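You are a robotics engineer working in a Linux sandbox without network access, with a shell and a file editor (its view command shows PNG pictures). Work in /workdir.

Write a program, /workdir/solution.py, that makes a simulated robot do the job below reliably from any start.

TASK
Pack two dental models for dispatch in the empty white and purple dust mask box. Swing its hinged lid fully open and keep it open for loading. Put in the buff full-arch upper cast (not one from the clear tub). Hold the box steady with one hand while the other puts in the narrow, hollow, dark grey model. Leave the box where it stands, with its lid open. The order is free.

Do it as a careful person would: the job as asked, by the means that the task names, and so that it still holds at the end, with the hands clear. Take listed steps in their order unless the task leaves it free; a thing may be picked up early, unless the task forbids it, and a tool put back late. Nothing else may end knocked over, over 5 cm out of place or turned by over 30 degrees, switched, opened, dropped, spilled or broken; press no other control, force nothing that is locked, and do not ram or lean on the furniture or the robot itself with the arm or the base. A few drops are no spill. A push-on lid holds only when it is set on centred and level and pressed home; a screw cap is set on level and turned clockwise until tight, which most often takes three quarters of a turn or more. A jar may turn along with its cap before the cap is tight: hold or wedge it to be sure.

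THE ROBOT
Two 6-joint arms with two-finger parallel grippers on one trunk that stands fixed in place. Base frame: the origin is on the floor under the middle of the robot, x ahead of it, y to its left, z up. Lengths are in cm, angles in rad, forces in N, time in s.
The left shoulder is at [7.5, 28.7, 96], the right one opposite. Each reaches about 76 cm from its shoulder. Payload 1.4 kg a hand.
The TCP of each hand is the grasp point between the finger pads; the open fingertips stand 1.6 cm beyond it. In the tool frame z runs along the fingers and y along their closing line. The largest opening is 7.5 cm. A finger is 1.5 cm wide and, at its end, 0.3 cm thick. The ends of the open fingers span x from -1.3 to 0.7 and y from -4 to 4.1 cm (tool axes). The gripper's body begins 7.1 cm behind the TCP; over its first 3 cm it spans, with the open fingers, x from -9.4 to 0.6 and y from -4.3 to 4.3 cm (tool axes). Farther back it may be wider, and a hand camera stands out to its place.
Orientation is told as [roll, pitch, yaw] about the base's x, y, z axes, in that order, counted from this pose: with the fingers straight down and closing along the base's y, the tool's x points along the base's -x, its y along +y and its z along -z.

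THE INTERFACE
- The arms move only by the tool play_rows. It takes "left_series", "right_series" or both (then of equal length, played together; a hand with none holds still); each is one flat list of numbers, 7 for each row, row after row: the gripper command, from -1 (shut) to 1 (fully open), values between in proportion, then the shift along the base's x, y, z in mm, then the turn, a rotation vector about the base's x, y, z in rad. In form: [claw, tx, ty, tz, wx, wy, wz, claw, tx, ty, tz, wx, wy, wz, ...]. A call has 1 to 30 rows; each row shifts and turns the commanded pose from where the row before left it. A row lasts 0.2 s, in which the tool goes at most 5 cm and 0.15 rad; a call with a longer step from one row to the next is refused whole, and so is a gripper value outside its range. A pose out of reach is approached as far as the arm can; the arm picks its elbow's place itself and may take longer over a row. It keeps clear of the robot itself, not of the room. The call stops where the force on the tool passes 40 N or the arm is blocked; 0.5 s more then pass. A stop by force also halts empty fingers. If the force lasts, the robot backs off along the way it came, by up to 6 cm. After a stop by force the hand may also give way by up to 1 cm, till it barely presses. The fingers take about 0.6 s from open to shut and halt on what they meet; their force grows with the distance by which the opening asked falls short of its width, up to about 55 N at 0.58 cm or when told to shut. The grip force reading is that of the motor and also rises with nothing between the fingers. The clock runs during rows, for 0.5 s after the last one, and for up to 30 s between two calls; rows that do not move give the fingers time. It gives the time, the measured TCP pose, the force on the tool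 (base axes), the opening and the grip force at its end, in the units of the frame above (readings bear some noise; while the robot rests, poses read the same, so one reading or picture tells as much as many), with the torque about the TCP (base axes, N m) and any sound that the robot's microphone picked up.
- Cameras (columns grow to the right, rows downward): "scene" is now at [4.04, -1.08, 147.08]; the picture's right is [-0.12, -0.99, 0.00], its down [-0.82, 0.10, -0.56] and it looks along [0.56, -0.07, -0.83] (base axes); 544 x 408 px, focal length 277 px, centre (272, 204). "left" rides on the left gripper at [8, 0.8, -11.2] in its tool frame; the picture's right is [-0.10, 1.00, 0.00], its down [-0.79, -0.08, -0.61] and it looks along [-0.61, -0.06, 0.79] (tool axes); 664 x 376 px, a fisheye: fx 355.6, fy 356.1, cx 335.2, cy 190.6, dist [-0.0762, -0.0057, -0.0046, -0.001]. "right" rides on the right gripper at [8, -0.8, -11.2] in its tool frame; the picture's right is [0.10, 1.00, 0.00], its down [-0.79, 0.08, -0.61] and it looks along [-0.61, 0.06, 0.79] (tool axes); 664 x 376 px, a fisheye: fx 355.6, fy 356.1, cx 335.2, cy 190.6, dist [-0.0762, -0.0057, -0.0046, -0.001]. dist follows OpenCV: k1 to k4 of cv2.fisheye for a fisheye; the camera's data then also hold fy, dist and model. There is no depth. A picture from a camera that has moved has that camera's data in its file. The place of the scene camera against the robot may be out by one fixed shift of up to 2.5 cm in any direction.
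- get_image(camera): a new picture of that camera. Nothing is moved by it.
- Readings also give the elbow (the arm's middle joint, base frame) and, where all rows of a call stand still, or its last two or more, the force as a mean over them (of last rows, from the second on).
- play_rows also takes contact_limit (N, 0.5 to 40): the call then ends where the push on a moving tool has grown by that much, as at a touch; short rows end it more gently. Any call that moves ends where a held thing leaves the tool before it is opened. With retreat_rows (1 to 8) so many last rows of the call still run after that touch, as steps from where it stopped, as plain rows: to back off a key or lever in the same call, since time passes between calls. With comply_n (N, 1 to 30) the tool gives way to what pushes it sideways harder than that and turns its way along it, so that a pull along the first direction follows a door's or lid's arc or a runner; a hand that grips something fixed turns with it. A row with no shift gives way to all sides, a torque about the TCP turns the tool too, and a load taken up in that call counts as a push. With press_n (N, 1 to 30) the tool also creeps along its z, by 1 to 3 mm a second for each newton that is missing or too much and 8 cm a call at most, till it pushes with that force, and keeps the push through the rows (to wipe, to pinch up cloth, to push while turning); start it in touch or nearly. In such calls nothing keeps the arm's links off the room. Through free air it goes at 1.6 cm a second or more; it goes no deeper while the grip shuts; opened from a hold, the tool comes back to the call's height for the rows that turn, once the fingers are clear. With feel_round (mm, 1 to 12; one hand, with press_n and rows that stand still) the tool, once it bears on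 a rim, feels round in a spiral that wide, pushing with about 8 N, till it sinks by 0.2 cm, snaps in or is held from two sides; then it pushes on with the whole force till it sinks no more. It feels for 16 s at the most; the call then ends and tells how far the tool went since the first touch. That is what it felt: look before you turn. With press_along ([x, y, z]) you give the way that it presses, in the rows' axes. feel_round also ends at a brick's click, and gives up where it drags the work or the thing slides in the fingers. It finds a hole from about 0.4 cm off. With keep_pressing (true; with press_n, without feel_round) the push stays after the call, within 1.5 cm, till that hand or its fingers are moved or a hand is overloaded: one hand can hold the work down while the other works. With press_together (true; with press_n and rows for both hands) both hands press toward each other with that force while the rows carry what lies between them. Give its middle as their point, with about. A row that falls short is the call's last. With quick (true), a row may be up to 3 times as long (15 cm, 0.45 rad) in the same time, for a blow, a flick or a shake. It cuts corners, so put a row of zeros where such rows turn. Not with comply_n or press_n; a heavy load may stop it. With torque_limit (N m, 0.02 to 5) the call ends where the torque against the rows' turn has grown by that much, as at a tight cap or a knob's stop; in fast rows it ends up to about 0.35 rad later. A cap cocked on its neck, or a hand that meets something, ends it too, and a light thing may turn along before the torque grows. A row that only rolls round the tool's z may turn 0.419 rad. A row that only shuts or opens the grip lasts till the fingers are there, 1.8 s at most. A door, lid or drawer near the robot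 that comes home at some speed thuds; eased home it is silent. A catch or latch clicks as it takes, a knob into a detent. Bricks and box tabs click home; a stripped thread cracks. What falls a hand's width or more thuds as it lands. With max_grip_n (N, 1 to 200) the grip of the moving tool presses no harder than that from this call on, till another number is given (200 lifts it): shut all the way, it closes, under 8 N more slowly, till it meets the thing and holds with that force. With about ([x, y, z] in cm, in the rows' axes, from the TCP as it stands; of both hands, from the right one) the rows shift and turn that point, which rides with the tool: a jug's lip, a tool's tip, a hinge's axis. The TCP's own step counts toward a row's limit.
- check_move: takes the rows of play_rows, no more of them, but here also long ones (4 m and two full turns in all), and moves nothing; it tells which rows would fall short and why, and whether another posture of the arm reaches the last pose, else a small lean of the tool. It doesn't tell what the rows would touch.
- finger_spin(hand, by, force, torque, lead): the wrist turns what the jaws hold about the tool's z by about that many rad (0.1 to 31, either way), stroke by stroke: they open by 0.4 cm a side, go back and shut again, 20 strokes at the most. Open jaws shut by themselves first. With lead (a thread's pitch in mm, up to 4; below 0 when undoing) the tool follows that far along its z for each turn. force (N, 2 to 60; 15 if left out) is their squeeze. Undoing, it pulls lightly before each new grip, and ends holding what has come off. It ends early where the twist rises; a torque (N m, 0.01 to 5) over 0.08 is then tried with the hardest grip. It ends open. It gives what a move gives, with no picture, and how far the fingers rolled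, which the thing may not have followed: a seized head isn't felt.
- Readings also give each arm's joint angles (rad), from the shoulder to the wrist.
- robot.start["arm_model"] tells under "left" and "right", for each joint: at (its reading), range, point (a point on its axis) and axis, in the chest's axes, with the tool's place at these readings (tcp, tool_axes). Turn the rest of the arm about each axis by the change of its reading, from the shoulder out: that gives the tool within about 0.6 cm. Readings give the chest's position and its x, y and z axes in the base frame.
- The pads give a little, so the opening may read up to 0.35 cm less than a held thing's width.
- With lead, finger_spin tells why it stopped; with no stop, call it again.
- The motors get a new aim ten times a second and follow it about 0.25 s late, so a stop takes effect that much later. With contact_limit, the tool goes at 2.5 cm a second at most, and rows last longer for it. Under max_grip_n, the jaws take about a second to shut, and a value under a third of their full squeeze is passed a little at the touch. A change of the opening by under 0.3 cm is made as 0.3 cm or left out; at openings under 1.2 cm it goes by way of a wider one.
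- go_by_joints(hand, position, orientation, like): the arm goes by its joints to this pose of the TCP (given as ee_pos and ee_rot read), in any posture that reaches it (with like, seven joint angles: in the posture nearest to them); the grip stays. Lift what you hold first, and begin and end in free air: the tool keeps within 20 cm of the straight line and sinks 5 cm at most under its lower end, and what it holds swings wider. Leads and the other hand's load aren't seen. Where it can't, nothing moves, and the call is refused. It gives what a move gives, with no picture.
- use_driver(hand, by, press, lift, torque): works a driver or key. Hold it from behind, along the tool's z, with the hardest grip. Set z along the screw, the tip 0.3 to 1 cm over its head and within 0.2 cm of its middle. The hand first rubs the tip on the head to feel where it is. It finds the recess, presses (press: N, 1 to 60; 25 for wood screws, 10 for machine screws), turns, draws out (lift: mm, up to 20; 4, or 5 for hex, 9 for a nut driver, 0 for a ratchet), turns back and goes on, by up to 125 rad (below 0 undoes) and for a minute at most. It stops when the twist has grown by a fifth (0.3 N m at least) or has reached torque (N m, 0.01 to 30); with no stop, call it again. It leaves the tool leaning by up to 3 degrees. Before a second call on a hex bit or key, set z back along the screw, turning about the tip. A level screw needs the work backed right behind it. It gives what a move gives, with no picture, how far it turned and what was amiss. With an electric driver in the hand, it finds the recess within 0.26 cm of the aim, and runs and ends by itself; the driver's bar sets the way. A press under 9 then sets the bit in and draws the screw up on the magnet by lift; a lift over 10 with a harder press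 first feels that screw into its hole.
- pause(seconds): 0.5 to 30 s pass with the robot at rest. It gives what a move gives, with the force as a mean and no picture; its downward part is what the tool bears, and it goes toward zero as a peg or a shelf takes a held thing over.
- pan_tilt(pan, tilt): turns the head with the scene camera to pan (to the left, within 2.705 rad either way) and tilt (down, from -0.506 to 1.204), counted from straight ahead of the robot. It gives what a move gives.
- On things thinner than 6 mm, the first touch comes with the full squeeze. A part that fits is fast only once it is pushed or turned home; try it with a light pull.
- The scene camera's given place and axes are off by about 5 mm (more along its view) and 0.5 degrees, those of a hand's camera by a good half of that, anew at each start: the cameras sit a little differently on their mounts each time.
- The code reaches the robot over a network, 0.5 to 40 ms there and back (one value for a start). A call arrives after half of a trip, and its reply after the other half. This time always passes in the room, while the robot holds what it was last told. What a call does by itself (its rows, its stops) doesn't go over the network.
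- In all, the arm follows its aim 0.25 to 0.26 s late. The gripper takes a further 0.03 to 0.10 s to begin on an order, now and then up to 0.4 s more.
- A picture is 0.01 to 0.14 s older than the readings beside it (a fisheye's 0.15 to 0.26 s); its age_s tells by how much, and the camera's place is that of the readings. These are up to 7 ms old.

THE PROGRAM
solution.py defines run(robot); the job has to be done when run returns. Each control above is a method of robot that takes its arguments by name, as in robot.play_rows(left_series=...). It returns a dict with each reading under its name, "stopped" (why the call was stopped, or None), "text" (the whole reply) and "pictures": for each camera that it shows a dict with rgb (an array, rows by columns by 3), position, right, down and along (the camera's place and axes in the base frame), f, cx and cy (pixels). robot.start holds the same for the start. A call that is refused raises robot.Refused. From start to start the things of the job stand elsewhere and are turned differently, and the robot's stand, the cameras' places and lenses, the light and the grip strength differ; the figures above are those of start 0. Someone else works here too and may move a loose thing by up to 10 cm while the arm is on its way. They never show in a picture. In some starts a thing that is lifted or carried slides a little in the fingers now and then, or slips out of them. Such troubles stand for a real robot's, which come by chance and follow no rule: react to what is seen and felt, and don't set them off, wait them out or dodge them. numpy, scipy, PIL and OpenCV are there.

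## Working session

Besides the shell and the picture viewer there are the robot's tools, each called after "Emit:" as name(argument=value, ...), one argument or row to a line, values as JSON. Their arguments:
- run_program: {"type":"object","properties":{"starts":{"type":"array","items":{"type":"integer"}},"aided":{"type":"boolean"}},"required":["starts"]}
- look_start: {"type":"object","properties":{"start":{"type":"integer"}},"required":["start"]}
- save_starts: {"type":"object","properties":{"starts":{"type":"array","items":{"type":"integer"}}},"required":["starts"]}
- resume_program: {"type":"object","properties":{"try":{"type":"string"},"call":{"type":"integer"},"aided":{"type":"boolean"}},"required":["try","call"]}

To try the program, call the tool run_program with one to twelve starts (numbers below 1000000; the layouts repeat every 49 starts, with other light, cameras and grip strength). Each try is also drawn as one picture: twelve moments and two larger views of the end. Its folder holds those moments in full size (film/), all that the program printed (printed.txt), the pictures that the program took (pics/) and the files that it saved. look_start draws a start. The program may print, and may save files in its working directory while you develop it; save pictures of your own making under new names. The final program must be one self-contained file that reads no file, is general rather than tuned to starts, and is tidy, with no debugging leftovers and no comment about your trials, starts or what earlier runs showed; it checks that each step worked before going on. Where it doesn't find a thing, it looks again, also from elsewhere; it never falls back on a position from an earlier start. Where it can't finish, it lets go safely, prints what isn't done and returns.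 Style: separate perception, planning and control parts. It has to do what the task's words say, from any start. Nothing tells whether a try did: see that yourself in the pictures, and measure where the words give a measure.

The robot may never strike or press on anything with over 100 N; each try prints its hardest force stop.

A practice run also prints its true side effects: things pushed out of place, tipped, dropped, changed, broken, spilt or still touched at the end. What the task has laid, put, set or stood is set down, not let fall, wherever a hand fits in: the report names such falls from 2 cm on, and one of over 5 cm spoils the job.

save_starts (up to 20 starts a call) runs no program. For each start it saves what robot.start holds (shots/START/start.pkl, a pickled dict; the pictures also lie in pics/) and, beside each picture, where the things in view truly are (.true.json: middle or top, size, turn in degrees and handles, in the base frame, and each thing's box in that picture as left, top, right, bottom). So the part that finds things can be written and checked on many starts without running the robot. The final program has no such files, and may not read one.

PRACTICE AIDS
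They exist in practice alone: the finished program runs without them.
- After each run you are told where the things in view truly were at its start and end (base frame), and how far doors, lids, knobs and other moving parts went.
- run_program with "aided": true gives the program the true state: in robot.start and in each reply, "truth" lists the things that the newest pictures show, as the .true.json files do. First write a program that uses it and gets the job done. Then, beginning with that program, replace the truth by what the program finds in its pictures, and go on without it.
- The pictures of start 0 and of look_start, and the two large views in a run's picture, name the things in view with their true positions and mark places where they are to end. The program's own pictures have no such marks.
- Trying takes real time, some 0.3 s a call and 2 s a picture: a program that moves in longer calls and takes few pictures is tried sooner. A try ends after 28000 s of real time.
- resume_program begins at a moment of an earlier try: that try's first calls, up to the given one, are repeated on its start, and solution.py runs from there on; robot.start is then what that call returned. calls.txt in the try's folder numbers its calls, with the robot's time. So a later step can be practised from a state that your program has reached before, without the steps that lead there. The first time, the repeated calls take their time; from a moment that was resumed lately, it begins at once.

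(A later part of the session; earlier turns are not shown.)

```bash
cd /workdir && ls && wc -l src/*.py && cat src/e_job.py
```

```text
build.py
carve.py
crop.py
dev
dry.py
edit.py
fits.pkl
fr.py
grid.py
hulls.pkl
kin0.py
lg.sh
lib.py
loft.py
loft_c.pkl
loft_m.pkl
mont.py
mounts.pkl
offs.pkl
pics
pu.py
runs
shots
snapm.py
solution.py
src
src_bak1
src_bak2
src_bak3
src_bak4
src_bak5
src_bak6
start0
t_b2.py
t_b3.py
t_brk.py
t_cal.py
t_cal2.py
t_calstat.py
t_cr.py
t_end.py
t_fall.py
t_fing.py
t_fit.py
t_h2.py
t_hit.py
t_in.py
t_j.py
t_j2.py
t_j3.py
t_jl.py
t_jl2.py
t_kf.py
t_kf2.py
t_lid.py
t_lid2.py
t_lid3.py
t_lid4.py
t_lidstat.py
t_m.py
t_mount.py
t_off.py
t_off2.py
t_off3.py
t_off4.py
t_p2.py
t_p3.py
t_plan.py
t_re.py
t_roles.py
t_self.py
t_snap.py
t_th.py
t_top.py
t_x.py
tab.py
tex0.py
v
   374 src/a_geom.py
   471 src/b_see.py
   202 src/b_things.py
   640 src/c_plan.py
   150 src/d_control.py
   504 src/e_job.py
  2341 total

# =====================================================================================
# The job
# =====================================================================================

PARK = {side: posture(side, (np.array([20.0, 48 * sign, 105]), tool_axes(0.9 * sign, 0.2, 0, 0)))
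        for side, sign in zip(SIDES, (1, -1))}
HEAD_AIMS = ((0.0, 0.85), (0.3, 0.75), (-0.3, 0.95))
HEAD_PLAY = np.diag([1.3] * 3 + [0.006] * 3) ** 2
GRIP_FORCE = {CAST: 38, MODEL: 19}
SQUEEZE = {ACROSS: 0.5, ENDWISE: 0.8}
BARELY_AJAR, WELL_AJAR, NEARLY_OPEN, LID_PLAY = 0.22, 0.35, LID_STOP - 0.2, 0.035
EMPTY_GAP = 0.7
GREATEST_FALL = 4.5
MOST_STEPS = 24


class Worker:
    """What is known of the bench, and the ways to move over it and to look at it."""

    def __init__(self, robot):
        self.body = Body(robot)
        self.rng = np.random.default_rng(0)
        self.box, self.clutter, self.things = None, None, {}
        self.handled, self.packed, self.lost, self.released = set(), set(), set(), {}
        self.calibrated, self.head_offset, self.overview = False, NO_OFFSET, None
        self.lid_reading, self.readings_at_stop = 0.0, []
        self.gaps = dict.fromkeys(SIDES, FULL_GAP)
        self.loads = dict.fromkeys(SIDES)

    def room(self):
        return Room(self.box, {side: bias.local for side, bias in self.body.biases.items()}, dict(self.things),
                    self.clutter, {side: (self.body.joints(side), self.gaps[side]) for side in SIDES})

    # ------------------------------------------------------------ moving

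    def stands_at(self, side, goal):
        return np.abs(goal - self.body.joints(side)).max() < 0.04

    def way_to(self, side, goal):
        return plan_path(self.room(), side, self.body.joints(side), goal, self.gaps[side], self.rng, self.loads[side])

    def travel(self, side, goal):
        """Take an arm to a posture by a clear way."""
        if not self.stands_at(side, goal):
            way, cost = self.way_to(side, goal)
            if cost > 15:
                raise Setback(f"no clear way for the {side} arm")
            self.body.follow({side: way})

    def retreat(self, goals):
        """Take arms to postures by the best ways there are: the clearer one first, and a tight one slowly."""
        due = [side for side in goals if not self.stands_at(side, goals[side])]
        while due:
            side, way, cost = min(((side, *self.way_to(side, goals[side])) for side in due), key=lambda plan: plan[2])
            self.body.follow({side: way}, 3.5 if cost < 3 else 1.0)
            due.remove(side)

    def glide(self, goals, pace=1.0, free=True):
        """Take hands straight to poses."""
        ways = {}
        for side, goal in goals.items():
            here = self.body.pose(side)
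            shares = np.linspace(0, 1, 5)[:, None]
            ways[side] = posture(side, (here[0] + shares * (goal[0] - here[0]),
                                        rotation(shares * turn_between(here[1], goal[1])) @ here[1]))
            ways[side][0] = self.body.joints(side)
        self.body.follow(ways, pace, free)

    def held_back(self, side, move, step):
        return (tip_of(self.body.pose(side)) - tip_of(move.at(step))) @ move.out

    def descend(self, side, move, steps, near=1.4):
        """Come in along a move by stages, each of which makes up for the error of the one before.

        The hand may be held up within near cm of the move's end.
        """
        def reached(step):
            self.glide({side: move.at(step)})
            return self.held_back(side, move, step) < 0.8

        if not all(reached(step) or reached(step) for step in steps) and self.held_back(side, move, 0.0) > near:
            raise Setback(f"something is in the way of the {side} hand")

    def bear_on(self, moves, firmness):
        """Creep in along moves until each hand is held back by so many cm; give the steps that they were sent to."""
        def held_back(side):
            return self.held_back(side, moves[side], steps[side])

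        steps = dict.fromkeys(moves, 0.6)
        wanted = {side: firmness + np.clip(held_back(side), 0, 0.5) for side in moves}
        while loose := [side for side in moves if held_back(side) < wanted[side] and steps[side] > -1.7]:
            steps.update({side: steps[side] - 0.3 for side in loose})
            self.body.follow({side: [posture(side, moves[side].at(steps[side] + back)) for back in (0.3, 0.0)]
                              for side in loose}, free=False)
        return steps

    def open_to(self, gaps):
        gaps = {side: gap for side, gap in gaps.items() if gap != self.gaps[side]}
        if gaps:
            self.body.set_gap(gaps)
            self.gaps.update(gaps)

    def park(self):
        if self.box is None:
            self.body.follow({side: [self.body.joints(side), PARK[side]] for side in SIDES})
        else:
            self.retreat(PARK)
        for bias in self.body.biases.values():
            bias.local = bias.overall

    def go_look(self, side, target, distance, **wishes):
        pose, _ = plan_look(self.room(), side, target, distance, self.gaps[side], self.rng, **wishes)
        self.travel(side, posture(side, pose))

    # ------------------------------------------------------------ looking

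    def look(self, side):
        """A new view of a hand's camera, and the hand's offset in it."""
        view = self.body.view(side)
        return view, self.body.biases[side].offset(view)

    def map_bench(self, view):
        """Find the models that are still to be packed, and the clutter, in a picture of the head camera."""
        top = Top(view, self.head_offset, self.box, (22, -62), (98, 66), 0.2)
        for shape in (CAST, MODEL):
            find = None if shape in self.packed else top.best_find(shape, self.box, shape in self.handled)
            if find:
                self.things[shape] = find.pose
        self.clutter = top.clutter(self.box, self.things)

    def spot_box(self, lids):
        """Search the whole bench for the box with the head camera, turning the head if need be."""
        for aim in HEAD_AIMS:
            self.body.turn_head(*aim)
            view = self.body.view("scene")
            sighting = search_box(view, self.head_offset, lids)
            if sighting:
                return view, sighting.box
        raise Setback("the box is not to be seen")

    def calibrate(self):
        """Find the shut box, and measure by it how the arms and the head truly lie against their readings."""
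        view, box = self.spot_box([0.0])
        self.box = replace(box, lid=0.0)
        self.map_bench(view)
        views = {}
        for side in SIDES:
            self.go_look(side, self.box.middle, 28)
            views[side] = self.body.view(side)
            self.park()
        sightings = align_hands(views, {side: self.body.biases[side].expect(views[side]) for side in SIDES}, self.box)
        view = self.body.view("scene")
        box = replace(sightings["left"].box, lid=0.0)
        overview = BoxFitter(view).fit(box, (0.01, 0.03, 0.002), NO_OFFSET, HEAD_PLAY)
        if not all(sighting.borne_out(LIKELY) for sighting in (overview, *sightings.values())):
            raise Setback("the cameras do not agree on the box")
        self.box, self.head_offset, self.calibrated = box, overview.offset, True
        for side, sighting in sightings.items():
            self.body.biases[side].take_in(views[side], sighting)
        self.map_bench(view)

    def survey(self):
        """Measure the box, its lid and what lies on the bench anew with the head camera."""
        view = self.body.view("scene")
        sighting = track_box(view, self.head_offset, self.box)
        if not sighting:
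            view, box = self.spot_box([0.0, 0.6, LID_STOP])
            sighting = track_box(view, self.head_offset, box)
        if not sighting:
            raise Setback("the box was lost from sight")
        self.overview, self.lid_reading = view, sighting.box.lid
        at_stop = any(abs(self.lid_reading - reading) < LID_PLAY for reading in self.readings_at_stop)
        self.move_box(replace(sighting.box, lid=LID_STOP) if at_stop else sighting.box)
        self.map_bench(view)

    def move_box(self, box):
        """Take note of the box's new pose; what is packed goes with it."""
        change = compose(box.pose, inverse(self.box.pose))
        self.things.update({shape: compose(change, self.things[shape]) for shape in self.packed})
        self.box = replace(box, lid=LID_STOP if box.lid > LID_STOP - LID_PLAY else max(box.lid, 0.0))

    def fit_bias(self, side, view, spread=(0.01, 0.001, 0.04)):
        """Sight the box in a hand's picture, and refit the arm's bias to it if the sighting is sure."""
        bias = self.body.biases[side]
        sighting = BoxFitter(view).fit(self.box, spread, *bias.expect(view), 3)
        if sighting.borne_out(SURE):
            bias.take_in(view, sighting)
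        return sighting

    def sight_box(self, side, nudged=False):
        """Measure a hand against the box, which may have been nudged; where its camera can't tell, ask the head."""
        sighting = close = self.fit_bias(side, self.body.view(side), (0.5, 0.06, 0.04) if nudged else (0.01, 0.001, 0.04))
        if not close.borne_out(SURE):
            sighting = BoxFitter(self.body.view("scene")).fit(self.box, (0.5, 0.05, 0.04), self.head_offset)
        if sighting.borne_out(SURE):
            self.move_box(replace(sighting.box, lid=LID_STOP) if self.box.lid == LID_STOP else sighting.box)
        elif not (close.borne_out(LIKELY) or sighting.borne_out(LIKELY)):
            raise Setback("the box is not where it was")

    def sight_lid(self, side):
        view = self.body.view(side)
        angle = lid_angle(view, self.body.biases[side].expect(view), self.overview, self.head_offset, self.box)
        self.box = replace(self.box, lid=angle)
        self.sight_box(side)

    def sight_thing(self, side, shape, middle, least_fit=0.68):
        """Whether a hand's camera sees a thing on the bench round a place."""
        top = Top(*self.look(side), self.box, middle[:2] - 20, middle[:2] + 20, 0.12)
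        finds = [find for find in top.finds(shape, shape in self.handled)
                 if find.fit > least_fit and find.in_sight > 0.55 and np.linalg.norm(find.pose[0] - middle) < 15]
        if finds:
            self.things[shape] = finds[0].pose
        return bool(finds)

    def sight_closely(self, side, shape):
        """Whether a hand that is about to take a thing sees it where it should be."""
        find = Sheet.facing(*self.look(side), self.box, self.things[shape][0]).refind(shape, self.things[shape])
        if not find or find.fit < 0.68 or find.in_sight < 0.5 or np.linalg.norm(find.pose[0] - self.things[shape][0]) > 2.5:
            return False
        self.things[shape] = find.pose
        return True

    def sight_in_box(self, side, shape):
        """Whether a hand's camera sees a thing lie in the box."""
        view, middle = self.body.view(side), self.box.middle[:2]
        self.fit_bias(side, view)
        finds = Top(view, self.body.biases[side].offset(view), self.box, middle - 18, middle + 18, 0.12, True).finds(shape, True)
        if not finds or finds[0].fit < 0.4:
            return False
        if shape not in self.things or (finds[0].fit > 0.8 and finds[0].in_sight > 0.5):
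            self.things[shape] = finds[0].pose
        self.packed.add(shape)
        return True

    def look_into_box(self, side, shape, along):
        self.go_look(side, carried(self.box.pose, np.array([along, 0.0, 2.0])), 24, past_box=True)
        return self.sight_in_box(side, shape)

    def search(self, shape):
        """Look for a missing thing: in the box, with the head turned, then all round the box with the hands.

        One that was let go inside the box and is nowhere to be seen lies hidden there.
        """
        for side in SIDES:
            if any(self.look_into_box(side, shape, along) for along in (-4.5, 4.5)):
                return
            self.park()
        for aim in HEAD_AIMS[::-1]:
            self.body.turn_head(*aim)
            self.map_bench(self.body.view("scene"))
        if shape in self.things:
            return
        for side, sign in zip(SIDES, (1, -1)):
            for step in ((5, 14), (-14, 5), (-8, 25)):
                middle = self.box.middle + [step[0], sign * step[1], Shape.MIDDLE - RIM / 2]
                self.go_look(side, middle, 28, past_box=True)
                if self.sight_thing(side, shape, middle, 0.75):
                    return
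            self.park()
        if shape in self.released:
            self.things[shape] = compose(self.box.pose, self.released[shape])
            self.packed.add(shape)
        else:
            self.lost.add(shape)


class Job(Worker):
    """The steps of the job, each tried again after a setback."""

    def __init__(self, robot):
        super().__init__(robot)
        self.exits, self.sources = dict.fromkeys(SIDES), dict.fromkeys(SIDES)
        self.cracks = dict.fromkeys(SQUEEZE, 0)

    # ------------------------------------------------------------ the lid

    def crack_lid(self):
        """Lift the lid a little way between the shut fingers of both hands."""
        crack = plan_crack(self.room(), self.rng, self.cracks)

        def moves(angle, away=0.0):
            return {side: Move(shifted(contact.following(self.box.lid, angle), away * contact.away),
                               -contact.press).on(self.box.pose) for side, contact in crack.contacts.items()}

        def poses(step, angle, away=0.0):
            return {side: move.at(step) for side, move in moves(angle, away).items()}

        self.open_to(dict.fromkeys(SIDES, 0.0))
        for side in SIDES:
            self.travel(side, posture(side, poses(1.4, self.box.lid, 1.2)[side]))
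            self.sight_box(side)
        self.exits = {side: self.box.pose[1] @ (contact.away - contact.press) for side, contact in crack.contacts.items()}
        for step, away in ((1.4, 0.4), (1.1, 0.1), (0.6, 0.0)):
            self.glide(poses(step, self.box.lid, away))
        steps = self.bear_on(moves(self.box.lid), SQUEEZE[crack.edges] + 0.15 * min(self.cracks[crack.edges], 2))
        self.cracks[crack.edges] += 1
        lifts = {side: [posture(side, poses(steps[side], angle)[side]) for angle in np.linspace(self.box.lid, crack.angle, 7)]
                 for side in SIDES}
        self.body.follow(lifts, 0.9, free=False)
        self.body.follow({side: [lifts[side][-1], posture(side, pose)] for side, pose in poses(1.2, crack.angle, 0.8).items()}, 0.7)
        self.exits = dict.fromkeys(SIDES)
        self.box = replace(self.box, lid=crack.angle)

    def swing_lid(self, stroke):
        """Push the lid from below toward its stop. One that a full stroke moves no further stands at its stop."""
        side, before = stroke.side, self.box.lid

        def joints(pose):
            return posture(side, compose(self.box.pose, pose))

        self.travel(side, joints(stroke.entry))
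        way = [joints(pose) for pose in stroke.poses]
        for part in (way[:1], way[1:-2], way[-2:], [joints(stroke.leave)]):
            self.body.follow({side: [self.body.joints(side), *part]}, 0.8)
        self.box = replace(self.box, lid=min(stroke.angle, LID_STOP))
        if stroke.angle > LID_STOP and before > NEARLY_OPEN:
            self.readings_at_stop.append(self.lid_reading)

    def open_lid(self):
        """Swing the lid if a finger gets under it and a close look bears out its angle, and else crack it."""
        for _ in range(3):
            angle = self.box.lid
            stroke = plan_stroke(self.room(), self.rng) if angle > BARELY_AJAR else None
            if not stroke or (stroke.cost > 1.2 and angle < WELL_AJAR):
                return self.crack_lid()
            self.open_to({stroke.side: 0.0})
            self.go_look(stroke.side, self.box.middle + 3 * UP, 26, toward=self.box.pose[1] @ stroke.entry[1])
            self.sight_lid(stroke.side)
            if self.box.lid == LID_STOP:
                self.readings_at_stop.append(self.lid_reading)
                return None
            if abs(self.box.lid - angle) < 0.08:
                return self.swing_lid(stroke)
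            self.park()
        raise Setback("the cameras do not agree on the lid")

    # ------------------------------------------------------------ the models

    def grasp(self, roles, shape, end):
        """Shut the fingers on a thing where it lies, and give the plan by which it was taken."""
        side, transfer, expected = roles.side, roles.transfer, self.things[shape][0]
        for _ in range(2):
            self.open_to({side: FULL_GAP})
            self.go_look(side, expected, 22, past_box=True)
            if not self.sight_thing(side, shape, expected):
                del self.things[shape]
                raise Setback(f"the {shape.name} is not to be seen where it was")
            if np.linalg.norm(self.things[shape][0] - expected) > 4.5:
                raise Setback(f"the {shape.name} has been moved")
            transfer = plan_transfer(self.room().holding(OTHER[side], roles.hold), side, shape, self.rng, end, transfer)
            self.open_to({side: shape.gap})
            self.travel(side, posture(side, transfer.pick.on(self.things[shape]).at(5.3)))
            if self.sight_closely(side, shape):
                break
        self.handled.add(shape)
        move = self.sources[side] = transfer.pick.on(self.things[shape])
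        self.exits[side] = 4.5 * move.out
        self.descend(side, move, (4.3, 3.2, 1.9, 0.8, 0.2))
        self.glide({side: shifted(move.pose, -0.3 * UP)}, free=False)
        self.body.set_gap({side: 0.0}, GRIP_FORCE[shape], 3)
        if abs(self.body.gap(side) - transfer.width) > 1.2:
            raise Setback(f"the fingers did not shut well on the {shape.name}")
        return transfer

    def lift(self, side, shape, transfer):
        self.gaps[side], self.loads[side] = release_gap(self.body.gap(side)), carried(transfer.held, shape.skin)
        self.exits[side] = 4.5 * UP
        del self.things[shape]
        self.released.pop(shape, None)
        self.leave(side)
        self.check_grip(side, shape)

    def feel_for_load(self, side, load):
        """Shut the fingers gently, and note whether they hold this load or nothing."""
        self.body.set_gap({side: 0.0}, min(GRIP_FORCE.values()), 5)
        self.loads[side] = load
        if self.body.gap(side) < EMPTY_GAP:
            self.loads[side], self.gaps[side] = None, 0.0

    def check_grip(self, side, shape):
        if self.body.gap(side) < EMPTY_GAP:
            raise Setback(f"the {shape.name} is not in the fingers")

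    def place(self, side, shape, transfer):
        """Set a held thing down in the box and draw the fingers out."""
        self.travel(side, posture(side, transfer.place.on(self.box.pose).at(8.0)))
        self.check_grip(side, shape)
        self.sight_box(side, nudged=shape is MODEL)
        move = transfer.place.on(self.box.pose)
        self.exits[side] = 8.0 * move.out
        self.descend(side, move, (7.0, 5.8, 4.2, 2.6, 1.1, 0.0), np.clip(GREATEST_FALL - transfer.fall, 1.0, 2.6))
        self.check_grip(side, shape)
        load, self.loads[side] = self.loads[side], None
        self.leave(side)
        self.feel_for_load(side, load)
        if self.loads[side] is not None:
            raise Setback(f"the {shape.name} did not leave the fingers")
        position, axes = compose(move.pose, transfer.held)
        self.things[shape] = position - UP * transfer.fall, axes
        self.released[shape] = compose(inverse(self.box.pose), self.things[shape])

    def put_back(self, side):
        """Set a held thing down where it was taken from."""
        move = self.sources[side]
        self.retreat({**PARK, side: posture(side, shifted(move.pose, 4.5 * UP))})
        for height in (2.0, 0.2):
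            self.glide({side: shifted(move.pose, height * UP)})
        self.loads[side], self.gaps[side], self.exits[side] = None, min(self.gaps[side] + 1.0, FULL_GAP), 4.5 * move.out
        self.leave(side)

    def steady(self, side, hold):
        """Pinch a wall of the box, or press on its rim."""
        self.open_to({side: hold.gap})
        self.travel(side, posture(side, hold.move.on(self.box.pose).at(4.5)))
        self.sight_box(side)
        move = hold.move.on(self.box.pose)
        self.exits[side] = 4.0 * move.out
        if hold.gap:
            self.descend(side, move, (3.6, 2.5, 1.1, 0.0))
            self.body.set_gap({side: 0.0}, 6, 3)
            self.glide({side: shifted(move.pose, -0.5 * UP)}, free=False)
        else:
            self.descend(side, move, (3.0, 1.6, 0.6), 2.2)
            self.bear_on({side: move}, 0.6)

    def leave(self, side):
        """Draw a hand back from what it touches, letting go unless it carries a thing."""
        step, self.exits[side] = self.exits[side], None
        if step is not None:
            if self.loads[side] is None:
                self.body.set_gap({side: self.gaps[side]})
            self.glide({side: shifted(self.body.pose(side), step)})

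    def pack(self, shape):
        """Put a thing into the box and see that it lies there. The cast leaves the model its end of the box."""
        end = 0
        if shape is CAST and MODEL in self.things:
            later = plan_roles(self.room().without(CAST), MODEL, self.rng, True).transfer
            end = -np.sign(compose(later.place.pose, later.held)[0][0])
        roles = plan_roles(self.room(), shape, self.rng, shape is MODEL, end)
        side = roles.side
        steady_first = roles.hold and bars_the_holder(self.room(), roles, shape, self.rng)
        if steady_first:
            self.steady(OTHER[side], roles.hold)
        transfer = self.grasp(roles, shape, end)
        if roles.hold and not steady_first:
            self.steady(OTHER[side], roles.hold)
        self.lift(side, shape, transfer)
        self.place(side, shape, transfer)
        self.sight_in_box(side, shape)
        self.leave(OTHER[side])
        self.look_into_box(side, shape, np.clip(self.released[shape][0][0], -5, 5))
        if shape not in self.packed:
            del self.things[shape]

    # ------------------------------------------------------------ the whole

    def undone(self):
        lid = [] if self.box and self.box.lid == LID_STOP else ["open the lid"]
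        return lid + [f"put in the {shape.name}" for shape in (CAST, MODEL) if shape not in self.packed]

    def next_step(self):
        """The step that is due, or None."""
        if self.box.lid < LID_STOP:
            return self.open_lid
        for shape in (CAST, MODEL):
            if shape in self.things and shape not in self.packed:
                return partial(self.pack, shape)
            if shape not in self.packed | self.lost:
                return partial(self.search, shape)
        return None

    def stand_back(self):
        """Set down what is still held, let go of the box and take both arms out of the picture."""
        for side in sorted(SIDES, key=lambda side: self.loads[side] is None):
            if self.loads[side] is not None:
                self.feel_for_load(side, self.loads[side])
            self.leave(side)
        for side in SIDES:
            if self.loads[side] is not None:
                self.put_back(side)
        self.park()

    def run(self):
        for steps_left in range(MOST_STEPS, -3, -1):
            try:
                self.stand_back()
                if self.calibrated:
                    self.survey()
                else:
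                    self.calibrate()
                step = self.next_step()
                if not step or steps_left <= 0:
                    break
                step()
            except (Setback, self.body.robot.Refused) as setback:
                print("Setback:", setback)
        for part in self.undone():
            print("Not done:", part)


def run(robot):
    Job(robot).run()
```

```bash
cd /workdir && cat src/d_control.py
```

```text
# =====================================================================================
# Control: the arms follow ways in joint space, each joint led by its friction
# =====================================================================================

JOINT_FRICTION = np.radians([0.16, 0.0, 0.29, 0.22, 0.26, 0.2])
FRICTION_PER_CM_OF_REACH = np.radians([0.0, 0.0125, 0.0, 0.0, 0.0, 0.0])
ROWS_PER_CALL = 30


class Setback(Exception):
    """A step did not work out."""


def rows_along(side, postures):
    """The tool's shifts in mm and its turns from each posture to the next."""
    places, axes = pose_at(side, np.array(postures))
    return np.hstack([10 * np.diff(places, axis=0), turn_between(axes[:-1], axes[1:])])


class Arm:
    """What one arm was last told, and how its joints trail that. Its joint angles are as the motors read them."""

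    def __init__(self, side, joints):
        self.side, self.claw = side, 1.0
        self.restart(joints)

    def restart(self, joints):
        self.aim, self.heading = joints, np.zeros(6)

    def lead(self, joints):
        """How far the command must be ahead of the joints for them to get there."""
        reach = np.linalg.norm((pose_at(self.side, joints)[0] - SHOULDER[self.side])[:2])
        return (JOINT_FRICTION + FRICTION_PER_CM_OF_REACH * reach) * self.heading

    def rows(self, way):
        """One row for each posture of a way after its first."""
        aims, passed = [self.aim], way[0]
        for joints in way[1:]:
            moved = np.abs(joints - passed) > 0.002
            self.heading, passed = np.where(moved, np.sign(joints - passed), self.heading), np.where(moved, joints, passed)
            aims.append(bent(joints + self.lead(joints), BARELY_BENT_ELBOW))
        self.aim = aims[-1]
        return rows_along(self.side, aims)

    def astray(self, joints):
        aim, pose = pose_at(self.side, self.aim), pose_at(self.side, joints)
        return np.linalg.norm(aim[0] - pose[0]) > 4.0 or np.linalg.norm(turn_between(aim[1], pose[1])) > 0.2

    def learn(self, joints):
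        """Correct the record of the command by where a free motion came to rest."""
        self.aim = (self.aim + joints + self.lead(joints)) / 2


class Body:
    """The robot's arms, grippers and cameras. Its joints and poses are the true ones, as far as they are known."""

    def __init__(self, robot):
        self.robot, self.reading = robot, robot.start
        self.arms = {side: Arm(side, self.read_joints(side)) for side in SIDES}
        self.biases = {side: Bias(side) for side in SIDES}
        self.mounts = {}

    def read_joints(self, side):
        return np.delete(np.array(self.reading[f"{side}_joint angles"], float), 2)

    def joints(self, side):
        return self.read_joints(side) + self.biases[side].local

    def pose(self, side):
        return pose_at(side, self.joints(side))

    def gap(self, side):
        return float(self.reading[f"{side}_finger_gap"])

    def view(self, camera):
        picture = self.robot.get_image(camera=camera)["pictures"][camera]
        arms = [arm_bulk(side, self.joints(side), round(self.gap(side))) for side in SIDES if side != camera]
        if camera not in SIDES:
            return View(picture, arms)
        tool = (np.array(self.reading[f"{camera}_ee_pos"], float),
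                Rotation.from_euler("xyz", self.reading[f"{camera}_ee_rot"]).as_matrix() @ FINGERS_DOWN)
        hand = tool, self.read_joints(camera), self.gap(camera)
        if camera not in self.mounts:
            self.mounts[camera] = mount_shift(View(picture, arms, *hand))
        return View(picture, arms, *hand, self.mounts[camera])

    def turn_head(self, pan, tilt):
        self.reading = self.robot.pan_tilt(pan=pan, tilt=tilt)

    def _send(self, rows, **options):
        """Play rows of the hands together, splitting any that is too long, until they end or are stopped."""
        longest = np.max([np.maximum(np.linalg.norm(part[:, :3], axis=1) / 48, np.linalg.norm(part[:, 3:], axis=1) / 0.145)
                          for part in rows.values()], 0)
        pieces = np.maximum(np.ceil(longest), 1).astype(int)
        series = {side: np.insert((part / pieces[:, None]).repeat(pieces, 0), 0, self.arms[side].claw, axis=1)
                  for side, part in rows.items()}
        for begin in range(0, pieces.sum(), ROWS_PER_CALL):
            call = {f"{side}_series": part[begin:begin + ROWS_PER_CALL].ravel().tolist() for side, part in series.items()}
            self.reading = self.robot.play_rows(**call, **options)
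            if self.reading["stopped"]:
                break

    def _free_elbow(self, side):
        """An elbow that has snapped past straight bends again when the stretched arm is raised and swung back down."""
        joints = self.read_joints(side)
        link = arm_chain(side, joints)[1]
        outward = np.append(4 * unit(link["knuckle"] - link["shoulder"]), np.zeros(3))
        swing = rows_along(side, joints - np.outer([0, 0.5, 1, 1.5, 2, 2.5, 3, 3, 3, 2, 1, 0], [0, 0.06, 0, 0, 0, 0]))
        swing[-1] -= 2 * outward
        for rows in (np.tile(outward, (6, 1)), swing):
            self._send({side: rows})

    def _play(self, rows, **options):
        """Play rows and see that the arms followed them. A stop resets the commands of both."""
        self._send(rows, **options)
        stopped = self.reading["stopped"]
        snapped = [side for side in rows if self.read_joints(side)[2] < STRAIGHT_ELBOW]
        if stopped or snapped or any(self.arms[side].astray(self.read_joints(side)) for side in rows):
            for side in snapped:
                self._free_elbow(side)
            for side in SIDES if stopped else rows:
                self.arms[side].restart(self.read_joints(side))
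            raise Setback(stopped or "an arm fell short of its aim")

    def follow(self, ways, pace=3.5, free=True):
        """Move along ways given as equally many postures for each side, at a pace in cm a row, gently at both ends."""
        knots = np.arange(len(next(iter(ways.values()))))
        fine = np.linspace(0, knots[-1], 40 * knots[-1] + 1)

        def postures(side, at):
            return np.stack([np.interp(at, knots, column) for column in np.array(ways[side]).T], 1)

        travel = np.zeros(len(fine) - 1)
        for side in ways:
            place, axes = pose_at(side, postures(side, fine))
            travel = np.max([travel, np.linalg.norm(np.diff(place, axis=0), axis=1),
                             28 * np.linalg.norm(turn_between(axes[:-1], axes[1:]), axis=1)], 0)
        done = np.cumsum(travel)
        effort = np.concatenate([[0], np.cumsum(travel / np.minimum(pace, 0.6 + 0.3 * np.minimum(done, done[-1] - done)) + 1e-9)])
        at = np.interp(np.linspace(0, effort[-1], int(effort[-1]) + 2), effort, fine)
        self._play({side: self.arms[side].rows(postures(side, np.append(at, at[-1])) - self.biases[side].local) for side in ways})
        for side in ways if free else ():
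            self.arms[side].learn(self.read_joints(side))

    def set_gap(self, gaps, force=200, rows=2):
        """Open or shut fingers to these gaps, pressing no harder than force."""
        for side, gap in gaps.items():
            self.arms[side].claw = 2 * gap / FULL_GAP - 1
        self._play({side: np.zeros((rows, 6)) for side in gaps}, max_grip_n=force)
```

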